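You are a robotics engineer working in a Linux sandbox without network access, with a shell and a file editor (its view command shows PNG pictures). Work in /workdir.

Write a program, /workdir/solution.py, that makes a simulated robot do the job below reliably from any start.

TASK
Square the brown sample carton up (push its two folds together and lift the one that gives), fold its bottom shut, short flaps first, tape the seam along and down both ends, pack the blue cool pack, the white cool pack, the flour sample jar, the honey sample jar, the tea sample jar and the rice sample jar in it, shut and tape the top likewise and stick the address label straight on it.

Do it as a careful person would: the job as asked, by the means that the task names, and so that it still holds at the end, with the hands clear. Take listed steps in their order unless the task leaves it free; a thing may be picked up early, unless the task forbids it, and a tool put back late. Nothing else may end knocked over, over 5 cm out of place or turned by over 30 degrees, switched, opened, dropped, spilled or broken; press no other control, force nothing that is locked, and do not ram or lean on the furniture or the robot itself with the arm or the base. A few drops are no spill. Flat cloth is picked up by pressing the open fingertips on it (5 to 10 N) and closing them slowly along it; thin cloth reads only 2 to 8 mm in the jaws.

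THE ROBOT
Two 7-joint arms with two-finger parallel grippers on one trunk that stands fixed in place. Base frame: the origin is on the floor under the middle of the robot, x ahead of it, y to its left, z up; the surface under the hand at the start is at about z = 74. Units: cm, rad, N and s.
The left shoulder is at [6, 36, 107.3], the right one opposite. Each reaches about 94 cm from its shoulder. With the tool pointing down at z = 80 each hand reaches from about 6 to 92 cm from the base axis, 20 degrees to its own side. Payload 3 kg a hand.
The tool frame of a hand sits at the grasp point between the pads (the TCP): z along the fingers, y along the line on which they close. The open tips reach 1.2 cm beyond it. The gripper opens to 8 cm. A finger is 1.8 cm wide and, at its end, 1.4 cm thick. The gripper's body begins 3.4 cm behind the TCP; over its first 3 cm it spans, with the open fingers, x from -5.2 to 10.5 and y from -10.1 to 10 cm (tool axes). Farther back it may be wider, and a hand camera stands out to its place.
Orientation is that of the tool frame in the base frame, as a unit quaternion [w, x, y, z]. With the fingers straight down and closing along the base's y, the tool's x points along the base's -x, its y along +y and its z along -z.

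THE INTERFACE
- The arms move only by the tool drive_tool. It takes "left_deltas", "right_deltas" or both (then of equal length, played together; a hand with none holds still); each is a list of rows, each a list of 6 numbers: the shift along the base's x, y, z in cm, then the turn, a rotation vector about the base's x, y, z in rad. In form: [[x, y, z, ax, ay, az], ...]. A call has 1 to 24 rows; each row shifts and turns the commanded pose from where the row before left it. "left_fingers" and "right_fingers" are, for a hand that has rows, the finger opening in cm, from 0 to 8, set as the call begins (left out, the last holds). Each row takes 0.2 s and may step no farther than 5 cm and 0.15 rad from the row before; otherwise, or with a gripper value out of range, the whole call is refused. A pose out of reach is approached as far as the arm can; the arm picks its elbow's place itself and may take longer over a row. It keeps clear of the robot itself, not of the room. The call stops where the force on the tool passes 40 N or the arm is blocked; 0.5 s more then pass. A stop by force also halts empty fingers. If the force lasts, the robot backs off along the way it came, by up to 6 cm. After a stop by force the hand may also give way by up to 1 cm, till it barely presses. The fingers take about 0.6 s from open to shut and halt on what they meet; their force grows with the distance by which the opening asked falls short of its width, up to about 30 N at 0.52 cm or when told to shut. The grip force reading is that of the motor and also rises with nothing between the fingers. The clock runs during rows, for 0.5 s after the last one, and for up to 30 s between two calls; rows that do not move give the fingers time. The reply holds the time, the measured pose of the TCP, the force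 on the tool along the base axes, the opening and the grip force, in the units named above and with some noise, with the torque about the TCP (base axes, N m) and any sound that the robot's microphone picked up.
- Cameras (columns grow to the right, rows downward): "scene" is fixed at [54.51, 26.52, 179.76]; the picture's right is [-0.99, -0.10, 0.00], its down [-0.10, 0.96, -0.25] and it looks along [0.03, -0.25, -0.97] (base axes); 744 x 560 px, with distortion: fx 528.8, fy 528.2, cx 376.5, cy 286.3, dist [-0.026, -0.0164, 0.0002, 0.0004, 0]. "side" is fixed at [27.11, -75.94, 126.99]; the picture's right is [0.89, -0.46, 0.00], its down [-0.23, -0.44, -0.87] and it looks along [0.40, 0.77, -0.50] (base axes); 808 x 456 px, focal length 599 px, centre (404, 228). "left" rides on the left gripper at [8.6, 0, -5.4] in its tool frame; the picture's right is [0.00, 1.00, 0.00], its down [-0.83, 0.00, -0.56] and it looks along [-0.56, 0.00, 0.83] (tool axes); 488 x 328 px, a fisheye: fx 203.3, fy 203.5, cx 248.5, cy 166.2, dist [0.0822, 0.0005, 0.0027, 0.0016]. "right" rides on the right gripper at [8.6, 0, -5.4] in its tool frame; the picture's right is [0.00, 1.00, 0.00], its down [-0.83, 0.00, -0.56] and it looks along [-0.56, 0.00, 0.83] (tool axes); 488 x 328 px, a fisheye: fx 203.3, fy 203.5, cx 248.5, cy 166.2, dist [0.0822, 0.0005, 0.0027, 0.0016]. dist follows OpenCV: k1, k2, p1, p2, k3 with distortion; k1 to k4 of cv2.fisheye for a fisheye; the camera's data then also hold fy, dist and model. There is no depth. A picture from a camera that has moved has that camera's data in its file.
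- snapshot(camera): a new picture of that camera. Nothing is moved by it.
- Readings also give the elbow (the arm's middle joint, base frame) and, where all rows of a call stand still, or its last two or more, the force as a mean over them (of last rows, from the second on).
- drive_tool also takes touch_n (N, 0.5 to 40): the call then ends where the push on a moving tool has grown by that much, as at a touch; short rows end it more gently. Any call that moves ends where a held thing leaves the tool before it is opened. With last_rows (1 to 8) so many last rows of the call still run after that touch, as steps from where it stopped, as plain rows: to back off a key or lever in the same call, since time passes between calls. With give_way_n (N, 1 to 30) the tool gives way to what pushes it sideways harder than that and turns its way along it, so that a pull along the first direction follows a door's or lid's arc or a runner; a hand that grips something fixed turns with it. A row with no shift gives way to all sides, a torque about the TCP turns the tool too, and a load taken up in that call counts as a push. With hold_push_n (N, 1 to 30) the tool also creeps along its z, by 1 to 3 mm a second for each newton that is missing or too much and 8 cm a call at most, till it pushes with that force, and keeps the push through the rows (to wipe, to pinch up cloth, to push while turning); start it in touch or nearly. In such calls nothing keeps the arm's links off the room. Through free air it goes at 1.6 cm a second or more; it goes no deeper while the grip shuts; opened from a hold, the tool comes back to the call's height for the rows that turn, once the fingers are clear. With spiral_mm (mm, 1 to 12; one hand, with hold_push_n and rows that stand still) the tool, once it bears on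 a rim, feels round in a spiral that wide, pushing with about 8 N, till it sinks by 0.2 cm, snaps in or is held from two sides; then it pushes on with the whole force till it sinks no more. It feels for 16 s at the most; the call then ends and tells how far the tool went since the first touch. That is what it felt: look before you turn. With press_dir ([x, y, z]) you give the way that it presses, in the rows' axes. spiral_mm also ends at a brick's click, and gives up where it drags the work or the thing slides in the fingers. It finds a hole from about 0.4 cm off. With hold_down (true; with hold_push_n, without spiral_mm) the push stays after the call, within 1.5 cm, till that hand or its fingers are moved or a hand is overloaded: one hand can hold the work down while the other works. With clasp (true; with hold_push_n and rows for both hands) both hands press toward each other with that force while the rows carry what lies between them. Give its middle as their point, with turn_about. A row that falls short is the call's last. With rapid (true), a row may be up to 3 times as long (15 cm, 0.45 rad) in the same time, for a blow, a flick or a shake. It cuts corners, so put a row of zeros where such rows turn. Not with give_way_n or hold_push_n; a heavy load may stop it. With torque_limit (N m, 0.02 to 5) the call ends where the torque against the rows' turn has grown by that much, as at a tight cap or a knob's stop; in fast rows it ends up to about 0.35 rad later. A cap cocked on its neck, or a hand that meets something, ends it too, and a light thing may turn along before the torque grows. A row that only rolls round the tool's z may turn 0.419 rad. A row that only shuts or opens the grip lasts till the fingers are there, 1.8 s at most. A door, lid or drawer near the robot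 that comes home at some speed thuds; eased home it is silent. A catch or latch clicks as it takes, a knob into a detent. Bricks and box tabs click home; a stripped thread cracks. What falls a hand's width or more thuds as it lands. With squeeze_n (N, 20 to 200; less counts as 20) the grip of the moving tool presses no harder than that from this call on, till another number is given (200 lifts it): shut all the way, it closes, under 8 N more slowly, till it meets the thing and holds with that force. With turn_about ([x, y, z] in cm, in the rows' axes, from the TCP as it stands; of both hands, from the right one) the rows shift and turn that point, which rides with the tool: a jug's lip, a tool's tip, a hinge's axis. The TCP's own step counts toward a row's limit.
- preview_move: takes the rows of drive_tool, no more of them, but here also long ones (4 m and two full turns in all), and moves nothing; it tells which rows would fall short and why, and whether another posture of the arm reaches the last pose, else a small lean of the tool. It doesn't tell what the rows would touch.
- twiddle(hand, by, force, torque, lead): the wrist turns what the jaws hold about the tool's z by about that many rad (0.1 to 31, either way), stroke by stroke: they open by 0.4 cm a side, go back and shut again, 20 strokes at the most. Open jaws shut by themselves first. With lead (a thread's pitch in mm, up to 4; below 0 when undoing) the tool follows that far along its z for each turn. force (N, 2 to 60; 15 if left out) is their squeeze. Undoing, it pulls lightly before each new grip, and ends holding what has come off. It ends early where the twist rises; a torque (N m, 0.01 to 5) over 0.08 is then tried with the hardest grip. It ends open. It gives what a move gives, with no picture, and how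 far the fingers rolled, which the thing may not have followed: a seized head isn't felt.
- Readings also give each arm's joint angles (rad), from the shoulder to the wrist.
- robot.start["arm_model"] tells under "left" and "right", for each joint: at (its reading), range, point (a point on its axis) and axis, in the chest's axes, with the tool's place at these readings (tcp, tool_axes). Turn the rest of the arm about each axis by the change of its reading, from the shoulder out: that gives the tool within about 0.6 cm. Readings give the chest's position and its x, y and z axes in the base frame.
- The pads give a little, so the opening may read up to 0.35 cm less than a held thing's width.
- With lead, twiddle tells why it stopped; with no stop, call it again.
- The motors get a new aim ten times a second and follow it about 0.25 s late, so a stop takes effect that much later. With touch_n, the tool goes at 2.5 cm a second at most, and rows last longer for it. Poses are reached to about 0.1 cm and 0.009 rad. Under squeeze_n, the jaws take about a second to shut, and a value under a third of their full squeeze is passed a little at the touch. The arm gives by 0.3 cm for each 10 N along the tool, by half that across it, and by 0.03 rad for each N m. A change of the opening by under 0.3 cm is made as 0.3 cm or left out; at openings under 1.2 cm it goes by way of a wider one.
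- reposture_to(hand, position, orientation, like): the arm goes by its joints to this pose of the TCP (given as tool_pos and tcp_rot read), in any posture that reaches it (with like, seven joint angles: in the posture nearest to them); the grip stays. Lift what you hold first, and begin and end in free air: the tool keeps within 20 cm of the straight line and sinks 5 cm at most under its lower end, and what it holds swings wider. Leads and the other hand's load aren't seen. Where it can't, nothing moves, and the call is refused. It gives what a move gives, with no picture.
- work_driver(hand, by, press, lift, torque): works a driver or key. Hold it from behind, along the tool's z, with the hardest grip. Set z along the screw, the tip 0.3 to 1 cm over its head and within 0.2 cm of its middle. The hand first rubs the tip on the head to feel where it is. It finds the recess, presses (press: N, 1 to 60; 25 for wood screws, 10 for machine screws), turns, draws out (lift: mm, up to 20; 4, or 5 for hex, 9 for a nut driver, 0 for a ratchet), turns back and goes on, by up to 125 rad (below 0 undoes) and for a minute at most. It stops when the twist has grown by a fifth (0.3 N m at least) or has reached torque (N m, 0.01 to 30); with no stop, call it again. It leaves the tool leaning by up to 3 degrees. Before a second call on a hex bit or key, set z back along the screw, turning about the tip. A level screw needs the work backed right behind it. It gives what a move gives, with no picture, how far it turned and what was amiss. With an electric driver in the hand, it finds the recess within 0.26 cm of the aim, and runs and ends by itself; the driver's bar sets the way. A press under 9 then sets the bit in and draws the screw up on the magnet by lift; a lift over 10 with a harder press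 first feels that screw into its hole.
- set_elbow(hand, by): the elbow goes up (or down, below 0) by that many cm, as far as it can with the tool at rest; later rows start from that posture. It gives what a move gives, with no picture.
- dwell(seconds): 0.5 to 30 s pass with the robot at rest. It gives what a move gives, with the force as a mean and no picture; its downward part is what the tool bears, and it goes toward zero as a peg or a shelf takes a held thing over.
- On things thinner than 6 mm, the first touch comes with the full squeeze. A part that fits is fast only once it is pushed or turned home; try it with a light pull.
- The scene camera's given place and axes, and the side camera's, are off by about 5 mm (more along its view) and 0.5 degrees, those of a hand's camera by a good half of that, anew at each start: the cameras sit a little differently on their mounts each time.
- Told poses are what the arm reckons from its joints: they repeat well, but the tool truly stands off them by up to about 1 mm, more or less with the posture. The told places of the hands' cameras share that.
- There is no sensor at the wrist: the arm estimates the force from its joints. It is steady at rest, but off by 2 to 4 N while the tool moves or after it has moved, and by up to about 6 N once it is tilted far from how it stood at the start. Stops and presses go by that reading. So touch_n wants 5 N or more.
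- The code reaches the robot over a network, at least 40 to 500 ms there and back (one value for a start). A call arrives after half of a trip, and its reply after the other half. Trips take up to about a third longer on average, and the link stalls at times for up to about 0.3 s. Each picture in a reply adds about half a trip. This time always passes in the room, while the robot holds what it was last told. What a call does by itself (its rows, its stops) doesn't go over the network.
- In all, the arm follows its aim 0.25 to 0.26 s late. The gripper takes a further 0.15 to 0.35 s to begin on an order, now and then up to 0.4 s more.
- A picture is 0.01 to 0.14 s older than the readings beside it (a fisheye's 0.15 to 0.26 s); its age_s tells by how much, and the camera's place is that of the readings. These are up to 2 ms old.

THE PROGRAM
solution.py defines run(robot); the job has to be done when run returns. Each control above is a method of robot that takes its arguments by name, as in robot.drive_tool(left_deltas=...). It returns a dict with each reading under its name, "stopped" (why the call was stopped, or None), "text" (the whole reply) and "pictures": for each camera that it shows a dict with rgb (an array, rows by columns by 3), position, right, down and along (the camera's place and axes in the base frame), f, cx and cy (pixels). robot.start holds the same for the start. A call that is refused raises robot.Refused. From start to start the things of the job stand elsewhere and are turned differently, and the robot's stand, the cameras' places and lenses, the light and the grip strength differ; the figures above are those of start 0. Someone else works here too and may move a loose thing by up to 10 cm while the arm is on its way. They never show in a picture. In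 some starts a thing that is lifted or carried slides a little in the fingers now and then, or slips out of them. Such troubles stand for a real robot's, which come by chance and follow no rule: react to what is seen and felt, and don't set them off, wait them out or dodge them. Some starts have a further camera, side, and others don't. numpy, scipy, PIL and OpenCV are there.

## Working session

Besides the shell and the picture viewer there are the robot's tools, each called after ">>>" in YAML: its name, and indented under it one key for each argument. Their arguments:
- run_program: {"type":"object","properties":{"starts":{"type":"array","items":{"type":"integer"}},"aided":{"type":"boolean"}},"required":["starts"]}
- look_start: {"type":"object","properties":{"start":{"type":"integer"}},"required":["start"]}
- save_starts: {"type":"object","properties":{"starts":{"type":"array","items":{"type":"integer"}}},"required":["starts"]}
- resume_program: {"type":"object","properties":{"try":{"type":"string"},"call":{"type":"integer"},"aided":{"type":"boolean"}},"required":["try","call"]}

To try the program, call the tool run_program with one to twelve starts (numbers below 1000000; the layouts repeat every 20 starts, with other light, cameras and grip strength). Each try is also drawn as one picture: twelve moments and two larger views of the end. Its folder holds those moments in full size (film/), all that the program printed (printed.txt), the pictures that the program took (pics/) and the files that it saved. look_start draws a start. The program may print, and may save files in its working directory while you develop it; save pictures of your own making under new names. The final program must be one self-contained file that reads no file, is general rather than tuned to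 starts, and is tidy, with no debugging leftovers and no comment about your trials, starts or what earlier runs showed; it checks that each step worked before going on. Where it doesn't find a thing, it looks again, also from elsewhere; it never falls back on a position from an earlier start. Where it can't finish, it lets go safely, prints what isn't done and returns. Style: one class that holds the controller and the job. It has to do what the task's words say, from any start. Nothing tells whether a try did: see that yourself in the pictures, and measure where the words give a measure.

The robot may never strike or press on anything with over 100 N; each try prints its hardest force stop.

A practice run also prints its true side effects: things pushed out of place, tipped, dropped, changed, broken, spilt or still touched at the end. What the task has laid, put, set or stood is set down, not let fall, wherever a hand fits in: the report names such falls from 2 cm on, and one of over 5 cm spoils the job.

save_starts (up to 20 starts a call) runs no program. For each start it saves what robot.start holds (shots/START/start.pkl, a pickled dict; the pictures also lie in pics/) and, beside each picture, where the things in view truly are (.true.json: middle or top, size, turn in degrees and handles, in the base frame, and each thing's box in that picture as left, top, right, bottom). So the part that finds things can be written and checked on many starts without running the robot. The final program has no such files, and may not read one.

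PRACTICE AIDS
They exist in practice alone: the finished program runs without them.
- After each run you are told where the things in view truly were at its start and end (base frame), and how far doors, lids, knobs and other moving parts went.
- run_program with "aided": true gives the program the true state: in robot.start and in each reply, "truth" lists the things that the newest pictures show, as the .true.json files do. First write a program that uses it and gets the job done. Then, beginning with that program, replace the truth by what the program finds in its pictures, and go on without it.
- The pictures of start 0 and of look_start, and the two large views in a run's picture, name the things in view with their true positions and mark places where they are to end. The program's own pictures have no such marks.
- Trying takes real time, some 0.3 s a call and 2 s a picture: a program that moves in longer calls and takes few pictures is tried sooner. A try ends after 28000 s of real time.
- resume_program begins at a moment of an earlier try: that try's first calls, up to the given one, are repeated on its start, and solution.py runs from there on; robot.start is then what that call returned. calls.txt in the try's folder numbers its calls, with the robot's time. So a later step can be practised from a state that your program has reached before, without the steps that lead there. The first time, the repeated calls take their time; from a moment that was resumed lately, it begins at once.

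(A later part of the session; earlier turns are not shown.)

```bash
cd /workdir/dev; ./sm 12 'stopped|leant|of reach|thud|crack|BAD|TROUBLE|Error|Mishap|elb|note label'
```

```text
## 065_start100 last place maxoff 0.3
   Mishap: it found no way there; nothing moved
   Mishap: it found no way there; nothing moved
   Mishap: it found no way there; nothing moved
   Mishap: it found no way there; nothing moved
   TROUBLE it found no way there; nothing moved
## 065_start101 last tape maxoff 0.4
   Mishap: the tape gun has slipped
   Mishap: the tape gun has slipped
   [198] 351s tape L[49.5,-22.9,95.2] F[-2,2,5] w6.0 G[-3.8,1.8,0.0]t0 | left hand out of reach,approached as far as the arm can: row 9 (row 9: the arm would meet the other 
   Mishap: a pose is out of reach
   [201] 356s tape R[48.0,-42.2,87.8] F[3,2,-6] w2.2g24 G[-3.8,1.8,0.0]t0 | stopped in row 4 (right hand): the force on the tool passed its limit at 40 N (the readings are f
   Mishap: stopped in row 4 (right hand): the force on the tool passed its limit at 40 N (the readings are from after the stop)
   TROUBLE stopped in row 4 (right hand): the force on the tool passed its limit at 40 N (the readings are from after the stop)
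   [204] 360s giveup R[47.8,-42.3,95.6] F[2,0,-5] w2.2g24 G[-3.8,1.7,0.0]t1 | stopped in row 3 (right hand): the force on the tool passed its limit at 40 N (the readings are
   Mishap: stopped in row 3 (right hand): the force on the tool passed its limit at 40 N (the readings are from after the stop)
   [212] 372s giveup R[48.4,-42.1,104.3] F[2,0,-6] w2.2g24 G[-3.8,1.8,0.3]t5 | stopped in row 4 (right hand): the force on the tool passed its limit at 40 N (the readings ar
   Mishap: stopped in row 4 (right hand): the force on the tool passed its limit at 40 N (the readings are from after the stop) (hand on the other arm)
   [220] 384s giveup R[48.3,-42.1,103.2] F[3,1,-4] w2.2g24 G[-3.6,1.7,0.9]t14 | stopped in row 4 (right hand): the force on the tool passed its limit at 40 N (the readings a
   Mishap: stopped in row 4 (right hand): the force on the tool passed its limit at 40 N (the readings are from after the stop)
   [232] 404s giveup L[49.4,-22.3,111.2] F[-2,-1,-2] w6.0 R[48.2,-42.1,109.1] F[3,3,0] w5.2 | stopped in row 4 (left hand): the force on the tool passed its limit at 40 N (t
   Mishap: stopped in row 4 (left hand): the force on the tool passed its limit at 40 N (the readings are from after the stop)
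## 065_start102 last label maxoff 0.4
   survey  note spot label 0.61 [73.4 17.3 -0.6] None err [-0.8 -1. -1.6] BAD
   survey  note spot white pack 0.74 [67.7 31.3 63.2] None err [-0.6 -0.9 -0.8] BAD
   survey  note spot flour jar 0.79 [43.3 12. 8.1] None err [-0.4 -1. 0. ] BAD
   survey  note spot tea jar 0.77 [78. 4.2 10.7] None err [-0.6 -0.9 0. ] BAD
   survey  note spot rice jar 0.9 [60.7 11.6 20. ] None err [-0.4 -1. 0. ] BAD
   tape    note gauge [0.03 6.61 0.34] -0.24642886967856925
   tape    note gauge [0.03 6.53 0.37] -0.201227529829326
   tape    note gauge [0.05 5.51 0.72] -0.16616359327582997
   blue  note spot tea jar 0.58 [77.5 5.3 22.7] None err [-1.1 0.2 0. ] BAD
   honey  note spot rice jar 0.7 [60.9 13.8 -8.5] None err [-0.2 1.2 0. ] BAD
   tape2    note gauge [-0.04  7.32  0.06] -0.2859000459959279
   tape2    note gauge [-0.04  7.52  0.08] -0.24916913848669875
   tape2    note gauge [0.   7.03 0.78] -0.251500241758403
   [565] 1173s label L[47.3,-19.2,103.8] F[-1,0,2] w1.5 R[67.2,-12.0,102.3] F[-1,1,2] w0.0g16 ft=90 kt=90 lt=90 rt=90 | left hand out of reach,approached as far as the arm c
   Mishap: stopped in row 4 (left hand): the arm was blocked (arm near the other arm)
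   [569] 1181s label R[68.3,-11.8,104.8] F[-1,0,0] w2.5 ft=90 kt=90 lt=90 rt=90 | right hand out of reach,approached as far as the arm can: row 1 (row 1: the arm would meet 
   [573] 1186s label L[45.3,-19.8,107.8] F[-1,0,1] w2.5 R[68.3,-11.8,104.9] F[-1,0,1] w2.5 ft=90 kt=90 lt=90 rt=90 | right hand out of reach,approached as far as the arm can
   [574] 1187s label R[68.3,-11.8,104.9] F[-1,0,1] w2.5 ft=90 kt=90 lt=90 rt=90 | right hand out of reach,approached as far as the arm can: row 1 (row 1: the arm would meet 
   [602] 1253s label L[47.3,-19.3,104.9] F[-3,-2,0] w1.5 R[67.0,-11.9,103.5] F[-3,1,3] w0.0g13 ft=90 kt=90 lt=90 rt=90 | right hand out of reach,approached as far as the arm
   Mishap: stopped in row 4 (left hand): the arm was blocked (arm near the other arm)
   [605] 1259s label R[68.0,-11.8,105.3] F[-4,1,0] w2.5 ft=90 kt=90 lt=90 rt=90 | right hand out of reach,approached as far as the arm can: row 2 (row 2: the arm would meet 
   [610] 1265s label L[45.5,-20.0,109.7] F[0,-1,-1] w2.5 R[68.0,-11.8,106.0] F[-2,2,1] w2.5 ft=90 kt=90 lt=90 rt=90 | right hand out of reach,approached as far as the arm ca
   [638] 1332s label L[47.4,-19.2,105.6] F[-2,1,0] w1.5 R[67.3,-12.2,104.8] F[-1,2,3] w0.0g16 ft=90 kt=90 lt=90 rt=90 | left hand out of reach,approached as far as the arm c
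   Mishap: stopped in row 4 (left hand): the arm was blocked (arm near the other arm)
   [641] 1338s label R[68.2,-12.3,106.6] F[0,-2,-1] w2.5 ft=90 kt=90 lt=90 rt=90 | right hand out of reach,approached as far as the arm can: row 2 (row 2: the arm would meet
   [644] 1341s label L[47.4,-19.2,105.4] F[-1,1,-1] w2.5 ft=90 kt=90 lt=90 rt=90 | left hand out of reach,approached as far as the arm can: row 1 (row 1: the arm would meet 
   [646] 1343s label L[47.5,-19.1,110.0] F[-1,-1,-1] w2.5 R[68.2,-12.3,106.6] F[-1,-1,0] w2.5 ft=90 kt=90 lt=90 rt=90 | right hand out of reach,approached as far as the arm 
   [674] 1408s label L[47.3,-19.2,103.9] F[-3,-1,2] w1.5 R[67.1,-11.9,102.2] F[-2,4,1] w0.0g16 ft=90 kt=90 lt=90 rt=90 | left hand out of reach,approached as far as the arm 
   Mishap: stopped in row 4 (left hand): the arm was blocked (arm near the other arm)
   TROUBLE stopped in row 4 (left hand): the arm was blocked (arm near the other arm)
   [678] 1416s giveup R[68.3,-11.8,104.8] F[-2,0,1] w2.5 ft=90 kt=90 lt=90 rt=90 | right hand out of reach,approached as far as the arm can: row 1 (row 1: the arm would meet
   [682] 1421s giveup L[45.4,-19.9,107.8] F[0,0,-1] w2.5 R[68.4,-11.9,104.8] F[-1,1,0] w2.5 ft=90 kt=90 lt=90 rt=90 | right hand out of reach,approached as far as the arm ca
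   [683] 1422s giveup R[68.3,-11.8,104.8] F[-1,1,0] w2.5 ft=90 kt=90 lt=90 rt=90 | right hand out of reach,approached as far as the arm can: row 1 (row 1: the arm would meet
## 065_start103 last label maxoff 0.6
   Mishap: it found no way there; nothing moved
   [569] 1147s label L[47.2,-19.2,106.2] F[0,1,3] w1.5 R[67.0,-11.7,105.2] F[-1,3,3] w0.0g35 ft=90 kt=90 lt=90 rt=90 | left hand out of reach,approached as far as the arm ca
   Mishap: stopped in row 4 (left hand): the arm was blocked (arm near the other arm)
   [572] 1152s label R[67.7,-11.8,106.3] F[-2,0,1] w2.5 ft=90 kt=90 lt=90 rt=90 | right hand out of reach,approached as far as the arm can: row 2 (row 2: the arm would meet 
   [577] 1158s label L[45.4,-20.0,109.7] F[1,2,0] w2.5 R[67.7,-11.8,106.3] F[-2,0,0] w2.5 ft=90 kt=90 lt=90 rt=90 | right hand out of reach,approached as far as the arm can:
   [604] 1219s label L[47.3,-19.3,101.7] F[-1,0,3] w1.5 R[67.2,-11.9,99.3] F[-3,3,4] w0.0g25 ft=90 kt=90 lt=90 rt=90 | left hand out of reach,approached as far as the arm ca
   Mishap: stopped in row 3 (left hand): the arm was blocked (arm near the other arm)
   [608] 1227s label R[68.2,-11.6,104.7] F[-2,2,3] w2.5 ft=90 kt=90 lt=90 rt=90 | right hand out of reach,approached as far as the arm can: row 1 (row 1: the arm would meet 
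   [611] 1232s label L[45.4,-19.9,103.6] F[1,2,1] w2.5 ft=90 kt=90 lt=90 rt=90 | left hand out of reach,approached as far as the arm can: row 1 (row 1: the arm would meet th
   [612] 1233s label L[45.4,-19.9,103.6] F[1,2,1] w2.5 R[68.2,-11.7,104.8] F[-2,2,3] w2.5 ft=90 kt=90 lt=90 rt=90 | left hand out of reach,approached as far as the arm can: 
   Mishap: stopped in row 1 (left hand): the arm was blocked (arm near the other arm)
   TROUBLE stopped in row 1 (left hand): the arm was blocked (arm near the other arm)
   [615] 1238s giveup R[68.2,-11.7,104.8] F[-2,2,3] w2.5 ft=90 kt=90 lt=90 rt=90 | right hand out of reach,approached as far as the arm can: row 1 (row 1: the arm would meet
   [616] 1239s giveup R[68.2,-11.7,104.8] F[-2,2,3] w2.5 ft=90 kt=90 lt=90 rt=90 | right hand out of reach,approached as far as the arm can: row 1 (row 1: the arm would meet
   [620] 1244s giveup L[43.4,-20.7,106.0] F[1,2,1] w2.5 R[68.2,-11.7,104.8] F[-2,1,2] w2.5 ft=90 kt=90 lt=90 rt=90 | left hand out of reach,approached as far as the arm can:
   Mishap: stopped in row 1 (left hand): the arm was blocked (arm near the other arm)
   [623] 1249s giveup R[68.2,-11.7,104.8] F[-2,1,2] w2.5 ft=90 kt=90 lt=90 rt=90 | right hand out of reach,approached as far as the arm can: row 1 (row 1: the arm would meet
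   [624] 1250s giveup R[68.2,-11.7,104.8] F[-2,1,2] w2.5 ft=90 kt=90 lt=90 rt=90 | right hand out of reach,approached as far as the arm can: row 1 (row 1: the arm would meet
   [626] 1252s giveup L[43.4,-20.7,106.0] F[1,2,1] w2.5 ft=90 kt=90 lt=90 rt=90 | left hand out of reach,approached as far as the arm can: row 1 (row 1: the arm would meet t
   [628] 1254s giveup L[43.4,-20.7,106.0] F[1,2,1] w2.5 R[68.2,-11.7,104.8] F[-2,1,2] w2.5 ft=90 kt=90 lt=90 rt=90 | left hand out of reach,approached as far as the arm can:
   Mishap: stopped in row 1 (left hand): the arm was blocked (arm near the other arm)
   [631] 1259s giveup R[68.2,-11.7,104.8] F[-2,1,2] w2.5 ft=90 kt=90 lt=90 rt=90 | right hand out of reach,approached as far as the arm can: row 1 (row 1: the arm would meet
   [632] 1260s giveup R[68.2,-11.7,104.8] F[-2,1,2] w2.5 ft=90 kt=90 lt=90 rt=90 | right hand out of reach,approached as far as the arm can: row 1 (row 1: the arm would meet
   [634] 1262s giveup L[43.3,-20.7,106.1] F[2,2,0] w2.5 ft=90 kt=90 lt=90 rt=90 | left hand out of reach,approached as far as the arm can: row 1 (row 1: the arm would meet t
   [636] 1264s giveup L[43.3,-20.7,106.1] F[2,1,0] w2.5 R[68.2,-11.7,104.8] F[-2,1,2] w2.5 ft=90 kt=90 lt=90 rt=90 | left hand out of reach,approached as far as the arm can:
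   Mishap: stopped in row 1 (left hand): the arm was blocked (arm near the other arm)
   [639] 1269s giveup R[68.2,-11.7,104.8] F[-2,1,2] w2.5 ft=90 kt=90 lt=90 rt=90 | right hand out of reach,approached as far as the arm can: row 1 (row 1: the arm would meet
   [640] 1270s giveup R[68.2,-11.7,104.8] F[-2,1,2] w2.5 ft=90 kt=90 lt=90 rt=90 | right hand out of reach,approached as far as the arm can: row 1 (row 1: the arm would meet
   [642] 1272s giveup L[43.3,-20.7,106.1] F[2,1,0] w2.5 ft=90 kt=90 lt=90 rt=90 | left hand out of reach,approached as far as the arm can: row 1 (row 1: the arm would meet t
   [644] 1274s giveup L[43.3,-20.7,106.1] F[2,2,1] w2.5 R[68.2,-11.7,104.8] F[-2,0,2] w2.5 ft=90 kt=90 lt=90 rt=90 | left hand out of reach,approached as far as the arm can:
   Mishap: stopped in row 1 (left hand): the arm was blocked (arm near the other arm)
## 065_start105 last label maxoff 0.4
   Mishap: the tape gun has slipped
   Mishap: the blue pack has slipped
   [621] 1183s label L[62.4,15.4,84.0] F[0,0,2] w0.0g45 ft=90 rt=90 | stopped in row 5 (left hand): the force on the tool passed its limit at 40 N (the readings are from aft
   Mishap: stopped in row 5 (left hand): the force on the tool passed its limit at 40 N (the readings are from after the stop)
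   [681] 1296s label L[47.1,-19.3,103.4] F[-2,1,-2] w1.5 R[67.1,-12.0,101.5] F[-2,1,2] w0.0g34 ft=90 kt=90 lt=90 rt=90 | right hand out of reach,approached as far as the arm
   Mishap: stopped in row 4 (left hand): the arm was blocked (arm near the other arm)
   [685] 1302s label R[68.2,-11.8,104.0] F[-1,0,0] w2.5 ft=90 kt=90 lt=90 rt=90 | right hand out of reach,approached as far as the arm can: row 1 (row 1: the arm would meet 
   [689] 1307s label L[45.3,-20.0,107.7] F[0,0,-4] w2.5 R[68.2,-11.8,104.0] F[-2,0,0] w2.5 ft=90 kt=90 lt=90 rt=90 | right hand out of reach,approached as far as the arm can
   [690] 1308s label R[68.2,-11.8,104.1] F[-2,0,0] w2.5 ft=90 kt=90 lt=90 rt=90 | right hand out of reach,approached as far as the arm can: row 1 (row 1: the arm would meet 
   [718] 1369s label L[47.2,-19.2,104.6] F[-1,2,-1] w1.5 R[67.1,-11.9,103.2] F[-3,2,2] w0.0g32 ft=90 kt=90 lt=90 rt=90 | left hand out of reach,approached as far as the arm 
   Mishap: stopped in row 4 (left hand): the arm was blocked (arm near the other arm)
   [721] 1374s label R[67.8,-12.0,104.4] F[-3,0,0] w2.5 ft=90 kt=90 lt=90 rt=90 | right hand out of reach,approached as far as the arm can: row 2 (row 2: the arm would meet 
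   [726] 1380s label L[45.4,-19.9,109.7] F[0,1,-2] w2.5 R[67.9,-11.9,106.1] F[-1,-1,0] w2.5 ft=90 kt=90 lt=90 rt=90 | right hand out of reach,approached as far as the arm ca
   [753] 1440s label L[47.2,-19.3,104.4] F[0,1,-1] w1.5 R[67.2,-12.0,102.6] F[-3,2,0] w0.0g35 ft=90 kt=90 lt=90 rt=90 | right hand out of reach,approached as far as the arm 
   Mishap: stopped in row 4 (left hand): the arm was blocked (arm near the other arm)
   TROUBLE stopped in row 4 (left hand): the arm was blocked (arm near the other arm)
   [757] 1446s giveup R[68.3,-11.8,105.1] F[-1,1,2] w2.5 ft=90 kt=90 lt=90 rt=90 | right hand out of reach,approached as far as the arm can: row 1 (row 1: the arm would meet
   [761] 1451s giveup L[45.4,-20.0,108.0] F[0,1,-5] w2.5 R[68.3,-11.9,105.1] F[-1,0,2] w2.5 ft=90 kt=90 lt=90 rt=90 | right hand out of reach,approached as far as the arm ca
   [762] 1452s giveup R[68.3,-11.8,105.3] F[-2,1,1] w2.5 ft=90 kt=90 lt=90 rt=90 | right hand out of reach,approached as far as the arm can: row 1 (row 1: the arm would meet
## 065_start106 last rub maxoff 0.4
   [183] 363s tape R[24.1,-21.6,105.0] F[-4,0,-3] w2.3g41 !q4:2.97 G[-3.5,1.5,0.1]t89 | the right upper arm leant on something,up to 9 N
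   [296] 595s white L[36.9,31.2,95.1] F[0,-1,0] w1.5 elb0.7 !q4:2.95 | the left forearm leant on something,up to 25 N | stopped in row 5 (left hand): the arm was blocked
   Mishap: stopped in row 5 (left hand): the arm was blocked
   [297] 598s white L[36.9,31.2,95.1] F[0,-1,0] w1.5 elb0.7 !q4:2.95 R[48.0,-47.9,110.1] F[0,1,1] w8.0
   [301] 603s white L[36.9,31.2,95.1] F[0,-1,0] w2.5 elb0.7 !q4:2.95
   [302] 604s white L[36.8,31.2,98.1] F[1,-2,0] w2.5 elb-0.1 !q4:2.92
   [303] 605s white L[36.9,31.2,99.2] F[0,-1,0] w2.5 elb-0.3 !q4:2.90 | the left forearm leant on something,up to 17 N | stopped in row 2 (left hand): the arm was blocked
   Mishap: stopped in row 2 (left hand): the arm was blocked
   [304] 608s white L[36.9,31.2,99.2] F[0,-1,0] w2.5 elb-0.3 !q4:2.90 R[48.0,-48.0,113.0] F[0,0,0] w8.0 | the left forearm leant on something,up to 13 N
   [305] 610s white R[48.0,-48.0,113.0] F[0,0,0] w8.0 | the left forearm leant on something,up to 13 N
   [306] 611s white R[48.0,-47.9,116.0] F[-1,-1,0] w8.0 | the left forearm leant on something,up to 17 N
   [307] 612s white R[48.0,-48.0,116.0] F[-1,-1,0] w8.0 | the left forearm leant on something,up to 15 N
   [308] 614s white L[36.9,31.2,99.3] F[0,-1,0] w2.5 elb-0.3 !q4:2.90 | the left forearm leant on something,up to 15 N
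   [309] 616s white L[36.8,31.2,99.8] F[1,-2,0] w2.5 elb0.8 !q4:2.89 | the left forearm leant on something,up to 38 N | hardest press of base,trunk or arm so far: 36 N | sto
   Mishap: stopped in row 2 (left hand): the arm was blocked
   [310] 618s white L[36.8,31.2,99.8] F[1,-2,0] w2.5 elb0.8 !q4:2.89 R[48.0,-47.9,116.0] F[-1,-1,-1] w8.0 | hardest press of base,trunk or arm so far: 36 N
   [314] 624s white L[36.8,31.2,99.8] F[1,-2,0] w2.5 elb0.8 !q4:2.89 | hardest press of base,trunk or arm so far: 36 N
   [315] 625s white L[36.8,31.2,102.8] F[2,-2,0] w2.5 elb0.3 | hardest press of base,trunk or arm so far: 36 N
   [316] 626s white L[36.8,31.2,106.0] F[0,-2,-2] w2.5 elb-0.0 | hardest press of base,trunk or arm so far: 36 N
   [317] 627s white L[36.7,31.2,110.0] F[0,-1,-1] w2.5 elb-0.3 R[48.0,-48.0,119.0] F[-1,0,-2] w8.0 | the left forearm leant on something,up to 13 N | hardest press of base,t
   [318] 628s white L[36.7,31.1,110.0] F[0,-1,-1] w2.5 elb-0.3 R[48.0,-48.0,110.0] F[0,1,1] w8.0 | the left forearm leant on something,up to 13 N | hardest press of base,tru
   [319] 632s white L[48.0,28.0,110.0] F[0,-3,1] w2.5 elb0.6 R[48.0,-48.0,110.0] F[0,1,2] w8.0 | the left forearm leant on something,up to 9 N | hardest press of base,trunk 
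   [545] 1113s tape2 R[23.9,-21.9,104.4] F[-1,0,-3] w2.2g41 !q4:2.98 G[-3.5,1.7,0.0]t90 ft=90 kt=90 lt=90 rt=90 | the right upper arm leant on something,up to 12 N | hardest
   [610] 1245s label L[39.4,-11.8,102.6] F[1,0,1] w1.5 R[59.2,-4.5,102.0] F[-1,1,0] w0.0g32 ft=90 kt=90 lt=90 rt=90 | left hand out of reach,approached as far as the arm can
   label  note label 0.73 [ 0.11 4.14 -0.31]
   rub  note label 0.74 [ 0.14 4.12 -0.3 ]
## 065_start107 last blue maxoff 0.3
   blue  note spot white pack 0.66 [68. 31.1 63.6] None err [ 0.9 -0.6 0.6] BAD
   Mishap: it found no way there; nothing moved
   [289] 526s blue L[57.2,-19.9,107.6] F[0,1,-1] w6.5 | left hand out of reach,approached as far as the arm can: row 2 (row 2: the arm is stretched; short by 1.3 cm and 0.0 
   [291] 527s blue L[57.2,-19.8,107.9] F[0,0,-1] w6.5 R[48.0,-48.0,113.0] F[0,0,-1] w8.0 | left hand out of reach,approached as far as the arm can: row 1 (row 1: the arm is 
   Mishap: it found no way there; nothing moved
   Mishap: it found no way there; nothing moved
   Mishap: it found no way there; nothing moved
   TROUBLE it found no way there; nothing moved
## 065_start108 last label maxoff 0.6
   Mishap: the tape gun has slipped
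   tape    note gauge [ 0.01 -2.56  0.96] -0.2679227066130596
   tape2    note gauge [-0.01 -1.91 -0.35] -0.27957850327880696
   [586] 1193s label L[47.3,-19.3,104.3] F[1,-2,2] w1.5 R[67.1,-12.0,102.7] F[-4,3,4] w0.0g22 ft=90 kt=90 lt=90 rt=90 | right hand out of reach,approached as far as the arm 
   Mishap: stopped in row 4 (left hand): the arm was blocked (arm near the other arm)
   [590] 1200s label R[68.3,-11.8,105.2] F[-1,-1,2] w2.5 ft=90 kt=90 lt=90 rt=90 | right hand out of reach,approached as far as the arm can: row 1 (row 1: the arm would meet
   [594] 1205s label L[45.5,-20.0,108.0] F[3,0,0] w2.5 R[68.3,-11.8,105.2] F[0,0,2] w2.5 ft=90 kt=90 lt=90 rt=90 | right hand out of reach,approached as far as the arm can: 
   [595] 1206s label R[68.3,-11.8,105.2] F[-1,-1,1] w2.5 ft=90 kt=90 lt=90 rt=90 | right hand out of reach,approached as far as the arm can: row 1 (row 1: the arm would meet
   [622] 1268s label L[47.2,-19.3,101.5] F[2,-2,2] w1.5 R[67.1,-11.8,99.1] F[-4,1,1] w0.0g22 ft=90 kt=90 lt=90 rt=90 | stopped in row 3 (left hand): the arm was blocked (arm
   Mishap: stopped in row 3 (left hand): the arm was blocked (arm near the other arm)
   [626] 1277s label R[68.2,-11.6,104.7] F[-1,0,0] w2.5 ft=90 kt=90 lt=90 rt=90 | right hand out of reach,approached as far as the arm can: row 2 (row 2: the arm would meet 
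   [629] 1282s label L[45.3,-20.0,103.4] F[3,1,0] w2.5 ft=90 kt=90 lt=90 rt=90 | left hand out of reach,approached as far as the arm can: row 1 (row 1: the arm would meet th
   [630] 1283s label L[45.3,-19.9,103.4] F[2,1,2] w2.5 R[68.2,-11.6,104.7] F[-1,0,0] w2.5 ft=90 kt=90 lt=90 rt=90 | left hand out of reach,approached as far as the arm can: 
   Mishap: stopped in row 1 (left hand): the arm was blocked (arm near the other arm)
   [633] 1288s label R[68.2,-11.6,104.7] F[-1,0,0] w2.5 ft=90 kt=90 lt=90 rt=90 | right hand out of reach,approached as far as the arm can: row 1 (row 1: the arm would meet 
   [634] 1289s label R[68.2,-11.6,104.7] F[-1,0,0] w2.5 ft=90 kt=90 lt=90 rt=90 | right hand out of reach,approached as far as the arm can: row 1 (row 1: the arm would meet 
   [637] 1293s label L[43.3,-20.7,105.6] F[3,2,1] w2.5 ft=90 kt=90 lt=90 rt=90 | left hand out of reach,approached as far as the arm can: row 1 (row 1: the arm would meet th
   [638] 1294s label L[43.3,-20.7,105.6] F[2,2,1] w2.5 R[68.2,-11.6,104.7] F[-2,-1,0] w2.5 ft=90 kt=90 lt=90 rt=90 | left hand out of reach,approached as far as the arm can:
   Mishap: stopped in row 1 (left hand): the arm was blocked (arm near the other arm)
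   TROUBLE stopped in row 1 (left hand): the arm was blocked (arm near the other arm)
   [641] 1299s giveup R[68.2,-11.6,104.7] F[-2,-1,0] w2.5 ft=90 kt=90 lt=90 rt=90 | right hand out of reach,approached as far as the arm can: row 1 (row 1: the arm would mee
   [642] 1300s giveup R[68.2,-11.6,104.7] F[-2,-1,0] w2.5 ft=90 kt=90 lt=90 rt=90 | right hand out of reach,approached as far as the arm can: row 1 (row 1: the arm would mee
   [644] 1302s giveup L[43.3,-20.7,105.6] F[2,2,1] w2.5 ft=90 kt=90 lt=90 rt=90 | left hand out of reach,approached as far as the arm can: row 1 (row 1: the arm would meet t
   [646] 1304s giveup L[43.3,-20.6,106.0] F[4,0,3] w2.5 R[68.2,-11.6,104.7] F[-2,0,1] w2.5 ft=90 kt=90 lt=90 rt=90 | left hand out of reach,approached as far as the arm can:
   Mishap: stopped in row 1 (left hand): the arm was blocked (arm near the other arm)
   [649] 1310s giveup R[68.2,-11.6,104.7] F[-1,0,0] w2.5 ft=90 kt=90 lt=90 rt=90 | right hand out of reach,approached as far as the arm can: row 1 (row 1: the arm would meet
   [650] 1310s giveup R[68.2,-11.6,104.7] F[-2,0,0] w2.5 ft=90 kt=90 lt=90 rt=90 | right hand out of reach,approached as far as the arm can: row 1 (row 1: the arm would meet
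   [652] 1313s giveup L[43.3,-20.6,106.1] F[4,0,2] w2.5 ft=90 kt=90 lt=90 rt=90 | left hand out of reach,approached as far as the arm can: row 1 (row 1: the arm would meet t
   [654] 1315s giveup L[43.2,-20.6,106.1] F[4,1,2] w2.5 R[68.2,-11.6,104.7] F[-1,0,0] w2.5 ft=90 kt=90 lt=90 rt=90 | left hand out of reach,approached as far as the arm can:
   Mishap: stopped in row 1 (left hand): the arm was blocked (arm near the other arm)
   [657] 1320s giveup R[68.2,-11.6,104.7] F[-1,0,0] w2.5 ft=90 kt=90 lt=90 rt=90 | right hand out of reach,approached as far as the arm can: row 1 (row 1: the arm would meet
   [658] 1321s giveup R[68.2,-11.6,104.8] F[-2,0,0] w2.5 ft=90 kt=90 lt=90 rt=90 | right hand out of reach,approached as far as the arm can: row 1 (row 1: the arm would meet
   [660] 1323s giveup L[43.2,-20.6,106.2] F[5,1,2] w2.5 ft=90 kt=90 lt=90 rt=90 | left hand out of reach,approached as far as the arm can: row 1 (row 1: the arm would meet t
   [662] 1325s giveup L[43.2,-20.6,106.2] F[5,1,2] w2.5 R[68.2,-11.6,104.8] F[-2,1,1] w2.5 ft=90 kt=90 lt=90 rt=90 | left hand out of reach,approached as far as the arm can:
   Mishap: stopped in row 1 (left hand): the arm was blocked (arm near the other arm)
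   [665] 1330s giveup R[68.2,-11.6,104.8] F[-2,0,1] w2.5 ft=90 kt=90 lt=90 rt=90 | right hand out of reach,approached as far as the arm can: row 1 (row 1: the arm would meet
   [666] 1331s giveup R[68.2,-11.6,104.8] F[-2,1,1] w2.5 ft=90 kt=90 lt=90 rt=90 | right hand out of reach,approached as far as the arm can: row 1 (row 1: the arm would meet
   [668] 1334s giveup L[43.0,-20.6,106.3] F[5,1,2] w2.5 ft=90 kt=90 lt=90 rt=90 | left hand out of reach,approached as far as the arm can: row 1 (row 1: the arm would meet t
   [670] 1336s giveup L[43.0,-20.6,106.3] F[4,2,1] w2.5 R[68.2,-11.6,104.7] F[-3,2,1] w2.5 ft=90 kt=90 lt=90 rt=90 | left hand out of reach,approached as far as the arm can:
   Mishap: stopped in row 1 (left hand): the arm was blocked (arm near the other arm)
## 065_start109 last rub maxoff 0.5
   survey  note spot label 0.62 [70.8 17.7 -0.7] None err [-0.5 1.2 -0.7] BAD
   survey  note spot flour jar 0.86 [47.6 10.9 22. ] None err [-0.9 0.9 0. ] BAD
   survey  note spot honey jar 0.72 [44.2 19.1 -0.9] None err [-0.7 0.9 0. ] BAD
   survey  note spot tea jar 0.82 [56.2 10.9 23.3] None err [-0.8 0.9 0. ] BAD
   survey  note spot rice jar 0.83 [44.2 27.5 7.8] None err [-0.7 1. 0. ] BAD
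   [566] 1055s label L[47.2,-19.2,103.1] F[1,-2,1] w1.5 R[67.2,-11.9,101.3] F[0,1,1] w0.0g26 ft=90 kt=90 lt=90 rt=90 | left hand out of reach,approached as far as the arm ca
   Mishap: stopped in row 4 (left hand): the arm was blocked (arm near the other arm)
   [570] 1062s label R[68.3,-11.8,104.4] F[-2,0,-2] w2.5 ft=90 kt=90 lt=90 rt=90 | right hand out of reach,approached as far as the arm can: row 1 (row 1: the arm would meet
   [574] 1067s label L[45.3,-19.8,106.8] F[2,-3,-1] w2.5 R[68.3,-11.8,104.4] F[-1,-1,-1] w2.5 ft=90 kt=90 lt=90 rt=90 | left hand out of reach,approached as far as the arm c
   [575] 1068s label R[68.3,-11.8,104.4] F[-1,-1,-1] w2.5 ft=90 kt=90 lt=90 rt=90 | right hand out of reach,approached as far as the arm can: row 1 (row 1: the arm would mee
   [603] 1126s label L[47.3,-19.2,103.0] F[3,-2,-2] w1.5 R[67.2,-12.0,102.1] F[1,-2,0] w0.0g27 ft=90 kt=90 lt=90 rt=90 | left hand out of reach,approached as far as the arm 
   label  note label 0.6 [0.26 4.23 0.52]
   rub  note label 0.6 [0.29 4.23 0.35]
## 065_start111 last flour maxoff 0.2
   blue  note spot white pack 0.65 [62.8 33.2 29.2] None err [ 0.6 -1.1 4.2] BAD
   [353] 641s flour L[51.5,-20.3,89.3] F[2,2,4] w4.5g29 | stopped in row 8 (left hand): the force on the tool passed its limit at 61 N (the readings are from after the stop)
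   Mishap: stopped in row 8 (left hand): the force on the tool passed its limit at 61 N (the readings are from after the stop)
   Mishap: it found no way there; nothing moved
   Mishap: it found no way there; nothing moved
   Mishap: it found no way there; nothing moved
   TROUBLE it found no way there; nothing moved
## 065_start115 last rub maxoff 0.5
   Mishap: the tape gun has slipped
   [437] 926s top L[59.7,-19.8,108.0] F[-1,-2,-1] w8.0 | left hand out of reach,approached as far as the arm can: row 1 (row 1: the arm is stretched; short by 2.1 cm and 0.0
   Mishap: the tape gun has slipped
   [644] 1370s label L[48.5,-19.3,97.8] F[4,-1,-2] w1.5 R[68.4,-12.1,98.0] F[1,2,-2] w0.0g33 ft=90 kt=90 lt=90 rt=90 | left hand out of reach,approached as far as the arm ca
   label  note label 0.58 [-0.01 4.1 -0.09]
   rub  note label 0.61 [ 0.01 4.08 -0.04]
## 065_start117 last rub maxoff 0.5
   [50] 93s square L[54.0,-6.0,76.4] F[-1,3,1] w4.0 R[54.0,-32.3,93.8] F[0,0,1] w8.0 | stopped in row 24 (left hand): the force on the tool passed its limit at 40 N (the rea
   Mishap: stopped in row 24 (left hand): the force on the tool passed its limit at 40 N (the readings are from after the stop)
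   square  note spot flat carton 0.43 [ 53.5 -31.6 -1.8] None err [ 0.7 -0.8 3.2] BAD
   tape    note gauge [0.04 8.81 0.4 ] -0.26585882724748133
   tape    note gauge [0.04 8.8  0.36] -0.23034347538731614
   tape    note gauge [ 0.03  7.45 -0.01] -0.249584979618386
   [329] 701s white L[64.8,27.8,77.6] F[1,1,4] w7.4 | stopped in row 11 (left hand): the force on the tool changed by as much as was asked
   [621] 1355s label L[47.4,-19.3,97.7] F[-2,2,2] w1.5 R[67.2,-12.1,98.1] F[0,2,0] w0.0g18 ft=90 kt=90 lt=90 rt=90 | left hand out of reach,approached as far as the arm can:
   label  note label 0.68 [ 0.31 3.85 -0.14]
   rub  note label 0.67 [ 0.33 3.83 -0. ]
```

```bash
cd /workdir/dev; sed -i "s/    stage=''/    stage=''; shown=0/; s/^            print('  ',(stage/            shown+=1\n            if shown>int(sys.argv[3] if len(sys.argv)>3 else 8): continue\n            print('  ',(stage/" sm; ./lq 065_start100 place 170 | head -24; echo; ./lq 065_start107 blue 170 | tail -32 | head -22; grep -A8 '== giveup\|== place' ../runs/065_start100/log.txt | head -0
```

```text
== place at call 250 qL [0.3 0.3 0.3 2.1 2.1 0.8 0.6] qR [-0.2  0.8  0.   1.3  1.1  2.   0.9]
251 L[59.7,-5.0,109.9] F[1,1,1] w3.0
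252 L[48.0,28.0,110.0] F[2,1,0] w3.0 R[69.0,-30.9,102.4] F[1,2,1] w3.0
253 R[61.5,-28.1,100.7] F[0,1,0] w5.0
254 R[61.6,-28.2,91.2] F[-1,0,1] w5.0
255 R[61.6,-28.2,91.2] F[0,0,0] w0.3g31
256 R[64.2,-20.0,91.2] F[0,-2,1] w0.3g31
257 R[64.2,-20.0,91.2] F[0,-1,1] w5.0
258 R[64.2,-20.0,100.6] F[1,-2,1] w5.0
259 R[64.2,-20.0,106.0] F[0,-1,0] w5.0
260 L[48.0,28.0,110.0] F[1,1,-2] w3.0 R[39.6,-25.8,117.0] F[1,0,-1] w5.0
261 R[39.7,-25.7,117.0] F[0,0,0] w8.0
263 L[48.0,28.0,110.0] F[0,1,0] w3.0 R[71.6,-14.2,117.0] F[-1,0,1] w8.0
264 R[71.6,-14.2,117.0] F[-1,0,2] w8.0
   note carton 0.49 [ 0.34  0.03 -0.47] true [-0.1 -0.2  0. ]
266 L[48.0,28.0,110.0] F[0,0,-1] w3.0 R[48.1,-48.0,110.0] F[0,0,0] w8.0
Mishap: it found no way there; nothing moved
268 L[48.0,28.0,110.0] F[0,0,-1] w3.0 R[48.1,-48.0,110.0] F[0,0,0] w8.0
269 R[48.1,-48.0,110.0] F[0,0,0] w8.0
270 R[48.0,-48.0,112.9] F[0,0,0] w8.0
271 R[48.0,-48.0,113.0] F[0,0,1] w8.0
272 L[48.0,28.0,110.0] F[0,0,-1] w3.0
273 L[48.0,28.0,113.0] F[0,0,-1] w3.0
274 L[48.0,28.0,113.0] F[-1,0,-1] w3.0

332 R[71.4,-14.2,117.0] F[0,0,-1] w8.0
   note carton 0.51 [ 0.04 -0.02 -1.17] true [ 0.1 -0.3  0. ]
334 L[48.0,28.0,110.0] F[0,0,-2] w6.5 R[48.0,-48.0,110.0] F[0,0,0] w8.0
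Mishap: it found no way there; nothing moved
TROUBLE it found no way there; nothing moved
336 L[48.0,28.0,110.0] F[0,0,-2] w6.5 R[48.0,-48.0,110.0] F[0,0,0] w8.0
337 R[48.0,-48.0,110.0] F[0,0,0] w8.0
338 R[48.0,-48.0,113.0] F[-2,-1,-1] w8.0
339 R[48.0,-48.0,113.0] F[-2,-1,0] w8.0
340 L[48.0,28.0,110.0] F[0,0,-2] w6.5
341 L[48.0,28.0,113.0] F[1,1,-3] w6.5
342 L[48.0,28.0,113.0] F[1,1,-3] w6.5
343 L[48.0,28.0,113.0] F[0,2,-2] w6.5 R[48.0,-48.0,110.0] F[-1,0,-1] w8.0
344 L[48.0,28.0,110.0] F[-2,0,0] w6.5 R[48.0,-48.0,110.0] F[-1,0,-1] w8.0
345 L[48.0,28.0,110.0] F[1,0,-2] w6.5 R[64.2,-63.5,106.0] F[-1,-2,-1] w8.0
346 R[64.1,-63.4,100.0] F[0,0,0] w8.0
   note spot tape gun 0.57 [ 68.1 -63.5  -0.9] None err [ 0.6 -0.  -0.9] 
348 R[60.6,-66.2,82.1] F[-1,1,1] w6.0
349 R[60.6,-66.2,77.0] F[-1,0,0] w6.0
350 R[60.6,-66.2,76.9] F[-2,0,3] w2.2g41 G[-3.4,1.7,0.0]t0
352 R[60.6,-66.2,79.9] F[0,-1,-5] w2.2g41 G[-3.4,1.7,-0.0]t0
353 R[62.7,-54.0,80.0] F[-1,-1,-5] w2.2g41 G[-3.4,1.7,0.1]t0
```

```bash
cd /workdir/dev; ./lq 065_start111 flour 190 | grep -v "note spot" | head -50
```

```text
== flour at call 330 qL [ 0.8  0.9  0.1  0.7 -0.1  1.5  0.8] qR [-0.3 -0.4  0.   2.4  0.   1.1 -0.3]
331 L[35.1,3.5,106.1] F[2,-2,-1] w8.0 R[48.0,-48.0,110.0] F[1,-1,0] w8.0
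332 L[35.2,3.6,95.0] F[1,-1,-1] w8.0
   note grasp 1.59 [35.57  3.93 77.8 ] -2.32 7.4
   MOVED flour jar [35.4  3.8 76. ] -> [37.8 -0.7 76. ] yaw -162.0 tilt 0
334 L[35.6,4.0,83.2] F[1,0,0] w7.4
   MOVED flour jar [37.8 -0.7 76. ] -> [39.7 -4.2 76. ] yaw -163.0 tilt 0
335 L[35.6,3.9,77.7] F[2,-1,0] w7.4
336 L[35.6,3.9,77.7] F[2,-1,0] w0.0g21
337 L[35.6,3.9,77.7] F[2,-1,0] w7.4
338 L[35.6,3.9,105.8] F[1,0,-2] w7.4
339 L[35.6,3.9,106.0] F[1,1,-2] w7.4 R[48.0,-48.0,110.0] F[1,0,0] w8.0
340 L[35.6,3.9,95.0] F[1,1,-1] w8.0
   note grasp 0.67 [39.95 -4.15 77.8 ] 0.21 7.4
342 L[35.5,4.0,106.0] F[2,-1,1] w8.0
343 L[40.0,-4.1,106.0] F[2,-1,-2] w8.0 R[48.0,-48.0,110.0] F[1,-1,0] w8.0
344 L[39.9,-4.2,95.0] F[1,0,1] w8.0
   note grasp 0.81 [39.93 -4.02 77.8 ] 0.28 7.4
346 L[39.9,-3.9,83.3] F[0,-1,-1] w7.4
347 L[39.9,-4.0,77.8] F[2,0,0] w7.4
348 L[39.9,-4.0,77.8] F[2,0,0] w4.5g29
349 L[39.9,-4.1,80.8] F[3,0,-1] w4.5g28
   MOVED blue pack [ 57.5 -10.9  75.9] -> [ 65.8 -10.7  75.9] yaw -115.0 tilt 0
   MOVED white pack [ 57.1 -29.5  75.9] -> [ 58.5 -27.6  75.9] yaw 69.0 tilt 0
350 L[54.0,6.2,87.0] F[1,-2,-2] w4.5g28
351 L[54.0,6.2,87.0] F[2,-1,-1] w4.5g29 R[48.0,-48.0,110.0] F[1,-1,0] w8.0
352 L[51.1,-20.1,99.9] F[0,0,-1] w4.5g29
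   MOVED blue pack [ 65.8 -10.7  75.9] -> [ 65.3 -10.9  75.9] yaw -119.0 tilt 0
   MOVED white pack [ 58.5 -27.7  75.9] -> [ 57.3 -27.5  75.9] yaw 66.0 tilt 0
353 L[51.5,-20.3,89.3] F[2,2,4] w4.5g29 | stopped in row 8 (left hand): the force on the tool passed its limit at 61 N (the readings are from after the stop)
Mishap: stopped in row 8 (left hand): the force on the tool passed its limit at 61 N (the readings are from after the stop)
354 L[51.5,-20.3,89.3] F[2,1,3] w4.5g29 R[48.0,-48.0,110.0] F[0,0,-1] w8.0
355 R[48.0,-48.0,110.0] F[0,0,-1] w8.0
356 R[48.0,-48.0,113.0] F[1,1,-1] w8.0
357 R[48.0,-48.0,113.0] F[1,1,0] w8.0
358 L[51.8,-20.4,92.2] F[0,0,-2] w4.5g29
359 L[51.7,-20.4,105.9] F[1,-1,-3] w4.5g29
360 L[40.0,-4.0,106.0] F[2,-2,1] w4.5g30 R[48.0,-48.0,113.0] F[0,0,-1] w8.0
361 L[39.9,-4.1,85.8] F[0,1,-1] w4.5g29
362 L[39.9,-4.1,78.1] F[0,1,8] w4.5g29
   MOVED flour jar [39.7 -4.2 76. ] -> [39.2 -4.  76. ] yaw -168.0 tilt 0
363 L[39.9,-4.1,78.2] F[1,0,0] w7.6
364 L[39.9,-4.0,97.8] F[2,0,-2] w7.6
365 L[39.8,-4.0,110.0] F[2,0,-2] w7.6 R[48.0,-48.0,113.0] F[1,-1,0] w8.0
366 L[39.8,-4.0,110.0] F[1,0,0] w7.6 R[48.0,-48.0,110.0] F[1,-1,1] w8.0
367 L[48.0,28.0,110.0] F[2,-1,-1] w7.6 R[48.0,-48.0,110.0] F[2,-1,0] w8.0
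368 L[48.0,28.0,110.0] F[2,0,0] w7.6 R[38.0,-25.8,117.0] F[1,-1,-1] w8.0
369 R[38.0,-25.8,117.1] F[0,-1,-1] w8.0
371 L[48.0,28.0,110.0] F[1,1,-1] w7.6 R[70.0,-14.2,117.0] F[0,-2,1] w8.0
372 R[70.0,-14.2,117.1] F[1,-1,1] w8.0
```

```bash
cd /workdir/dev; ./lq 065_start101 tape 140 | sed -E 's/ (fb|kb|lb|rb|lw)=[0-9]+//g' | grep -v '^[0-9]* L\[49.[45],-22.[89],9[45]' | head -64
```

```text
== tape at call 119 qL [0.6 0.  0.1 2.3 1.  0.4 0.2] qR [-0.1  0.3 -0.1  1.8  0.6  1.5 -0.7]
120 R[63.1,-36.7,110.0] F[3,2,0] w8.0
121 L[50.9,-3.4,104.4] F[-2,0,1] w8.0 R[48.0,-48.0,110.0] F[1,2,-1] w8.0
122 L[51.0,-3.4,104.4] F[-3,2,0] w8.0 R[56.3,-63.2,106.0] F[0,3,1] w8.0
123 R[56.3,-63.2,100.0] F[1,2,-2] w8.0
   note spot tape gun 0.6 [ 60.2 -63.3  -0.5] None err [ 0.   0.  -0.5] 
125 R[52.8,-66.0,81.9] F[1,1,-1] w6.0
126 R[52.8,-66.0,76.9] F[1,1,1] w6.0
127 R[52.8,-66.0,76.9] F[0,2,0] w2.2g24 G[-3.9,1.8,-0.0]t0
129 L[49.3,-22.8,101.3] F[-1,0,0] w6.0 G[-3.9,1.8,-0.0]t0
140 R[52.8,-66.0,79.6] F[2,2,-5] w2.2g24 G[-3.9,1.8,0.0]t0
Mishap: the tape gun has slipped
   MOVED red tape gun [ 56.7 -64.3  76.9] -> [ 55.6 -59.1  76.9] yaw 5.0 tilt 0
142 L[49.4,-23.0,94.5] F[-2,0,5] w6.0 R[52.1,-54.6,79.8] F[1,1,-1] w0.0g17
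143 R[52.1,-54.6,79.8] F[1,1,-1] w2.5
144 R[52.0,-54.6,82.8] F[2,0,-2] w2.5
145 R[52.1,-54.6,106.1] F[1,1,-1] w2.5
146 L[49.4,-23.0,94.5] F[-2,0,5] w6.0
147 L[49.0,-23.1,97.1] F[-1,0,-1] w6.0
148 L[49.0,-23.1,105.6] F[0,0,0] w6.0
149 L[49.0,-23.2,109.5] F[-2,-1,-1] w6.0 R[52.1,-54.6,110.0] F[1,2,-1] w2.5
150 L[49.0,-23.1,109.6] F[-1,-1,-1] w6.0 R[48.0,-48.0,110.1] F[2,2,0] w2.5
151 L[48.1,28.1,110.0] F[0,-2,-1] w6.0 R[48.0,-48.0,110.0] F[1,3,0] w2.5
152 L[48.0,28.0,110.0] F[-1,-1,0] w6.0 R[48.1,-54.6,106.0] F[3,3,-1] w2.5
153 R[48.1,-54.7,100.0] F[3,1,1] w8.0
   note spot tape gun 0.56 [ 59.1 -57.9   3.2] None err [ 0.1 -0.1 -1.8] 
155 R[48.0,-54.7,106.0] F[3,2,-2] w8.0
156 L[48.0,28.0,110.0] F[-1,-2,-1] w6.0 R[55.1,-57.9,106.0] F[0,1,-2] w8.0
157 R[55.1,-57.9,99.9] F[0,2,1] w8.0
   note spot tape gun 0.59 [ 59.2 -57.9   3.7] None err [ 0.1 -0.1 -1.3] 
159 R[51.9,-61.2,81.9] F[1,2,0] w6.0
160 R[52.0,-61.2,76.9] F[2,1,-1] w6.0
161 R[52.0,-61.2,76.9] F[2,2,-1] w2.2g24 G[-3.8,1.8,0.0]t0
163 L[49.4,-22.8,101.2] F[-2,0,0] w6.0 G[-3.7,1.8,0.0]t0
164 L[49.3,-22.9,94.8] F[-2,0,8] w5.9 G[-3.8,1.7,-0.0]t0
165 L[49.3,-22.9,94.5] F[-1,0,9] w5.9 G[-3.8,1.7,-0.0]t0
166 L[49.3,-22.9,94.4] F[-2,0,9] w5.9 G[-3.8,1.7,-0.0]t0
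167 L[49.3,-22.9,94.2] F[-2,-1,8] w5.9 G[-3.8,1.7,-0.0]t0
168 L[49.3,-22.9,94.1] F[-2,0,11] w5.9 G[-3.8,1.7,-0.0]t0
169 L[49.3,-22.9,94.1] F[-2,0,13] w5.9 G[-3.8,1.7,-0.0]t0
170 L[49.3,-22.9,94.1] F[-2,0,15] w5.9 G[-3.8,1.7,-0.0]t0
171 L[49.3,-23.0,94.1] F[-2,0,17] w5.9 G[-3.8,1.7,-0.0]t0
172 L[49.3,-23.0,94.1] F[-2,0,17] w5.9 G[-3.8,1.7,-0.0]t0
173 L[49.3,-23.0,94.1] F[-3,0,18] w5.9 G[-3.8,1.7,0.0]t0
174 R[51.9,-61.2,79.6] F[1,2,-5] w2.2g24 G[-3.8,1.7,0.0]t1 kt=2
Mishap: the tape gun has slipped
   MOVED red tape gun [ 55.6 -59.1  76.9] -> [ 52.4 -41.1  76.9] yaw -13.0 tilt 0
176 L[49.4,-23.0,94.5] F[-2,1,5] w6.0 R[52.0,-52.9,84.4] F[2,1,0] w0.0g19 kt=2
177 R[52.0,-52.9,84.4] F[2,1,0] w2.5 kt=2
178 R[52.8,-55.3,86.0] F[2,1,0] w2.5 kt=2
179 R[52.9,-55.3,105.9] F[2,1,0] w2.5 kt=2
180 L[49.4,-23.0,94.5] F[-2,0,5] w6.0 kt=2
181 L[49.0,-23.2,97.1] F[-1,0,0] w6.0
182 L[49.0,-23.1,105.6] F[-2,2,-2] w6.0
183 L[48.9,-23.1,109.6] F[-1,0,-2] w6.0 R[52.9,-55.3,110.0] F[2,-1,0] w2.5
184 L[49.0,-23.1,109.5] F[-1,0,-1] w6.0 R[48.0,-48.0,110.0] F[1,3,0] w2.5
185 L[48.0,28.0,110.0] F[1,-1,-1] w6.0 R[48.0,-48.0,110.0] F[1,2,0] w2.5
186 L[48.0,28.0,110.0] F[0,-2,0] w6.0 R[48.1,-52.9,105.9] F[1,2,-1] w2.5
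187 R[48.0,-52.9,100.0] F[1,1,-1] w8.0
   note spot tape gun 0.56 [ 56.2 -41.1 346.4] None err [ 0.1 -0.2 -0.6] 
189 R[48.0,-52.9,106.0] F[2,2,-1] w8.0
190 L[48.0,28.1,110.0] F[-1,-1,-2] w6.0 R[52.2,-41.1,106.0] F[2,1,1] w8.0
191 R[52.1,-41.1,100.0] F[2,-1,0] w8.0
   note spot tape gun 0.62 [ 56.2 -41.1 346.1] None err [ 0.1 -0.2 -0.9] 
```

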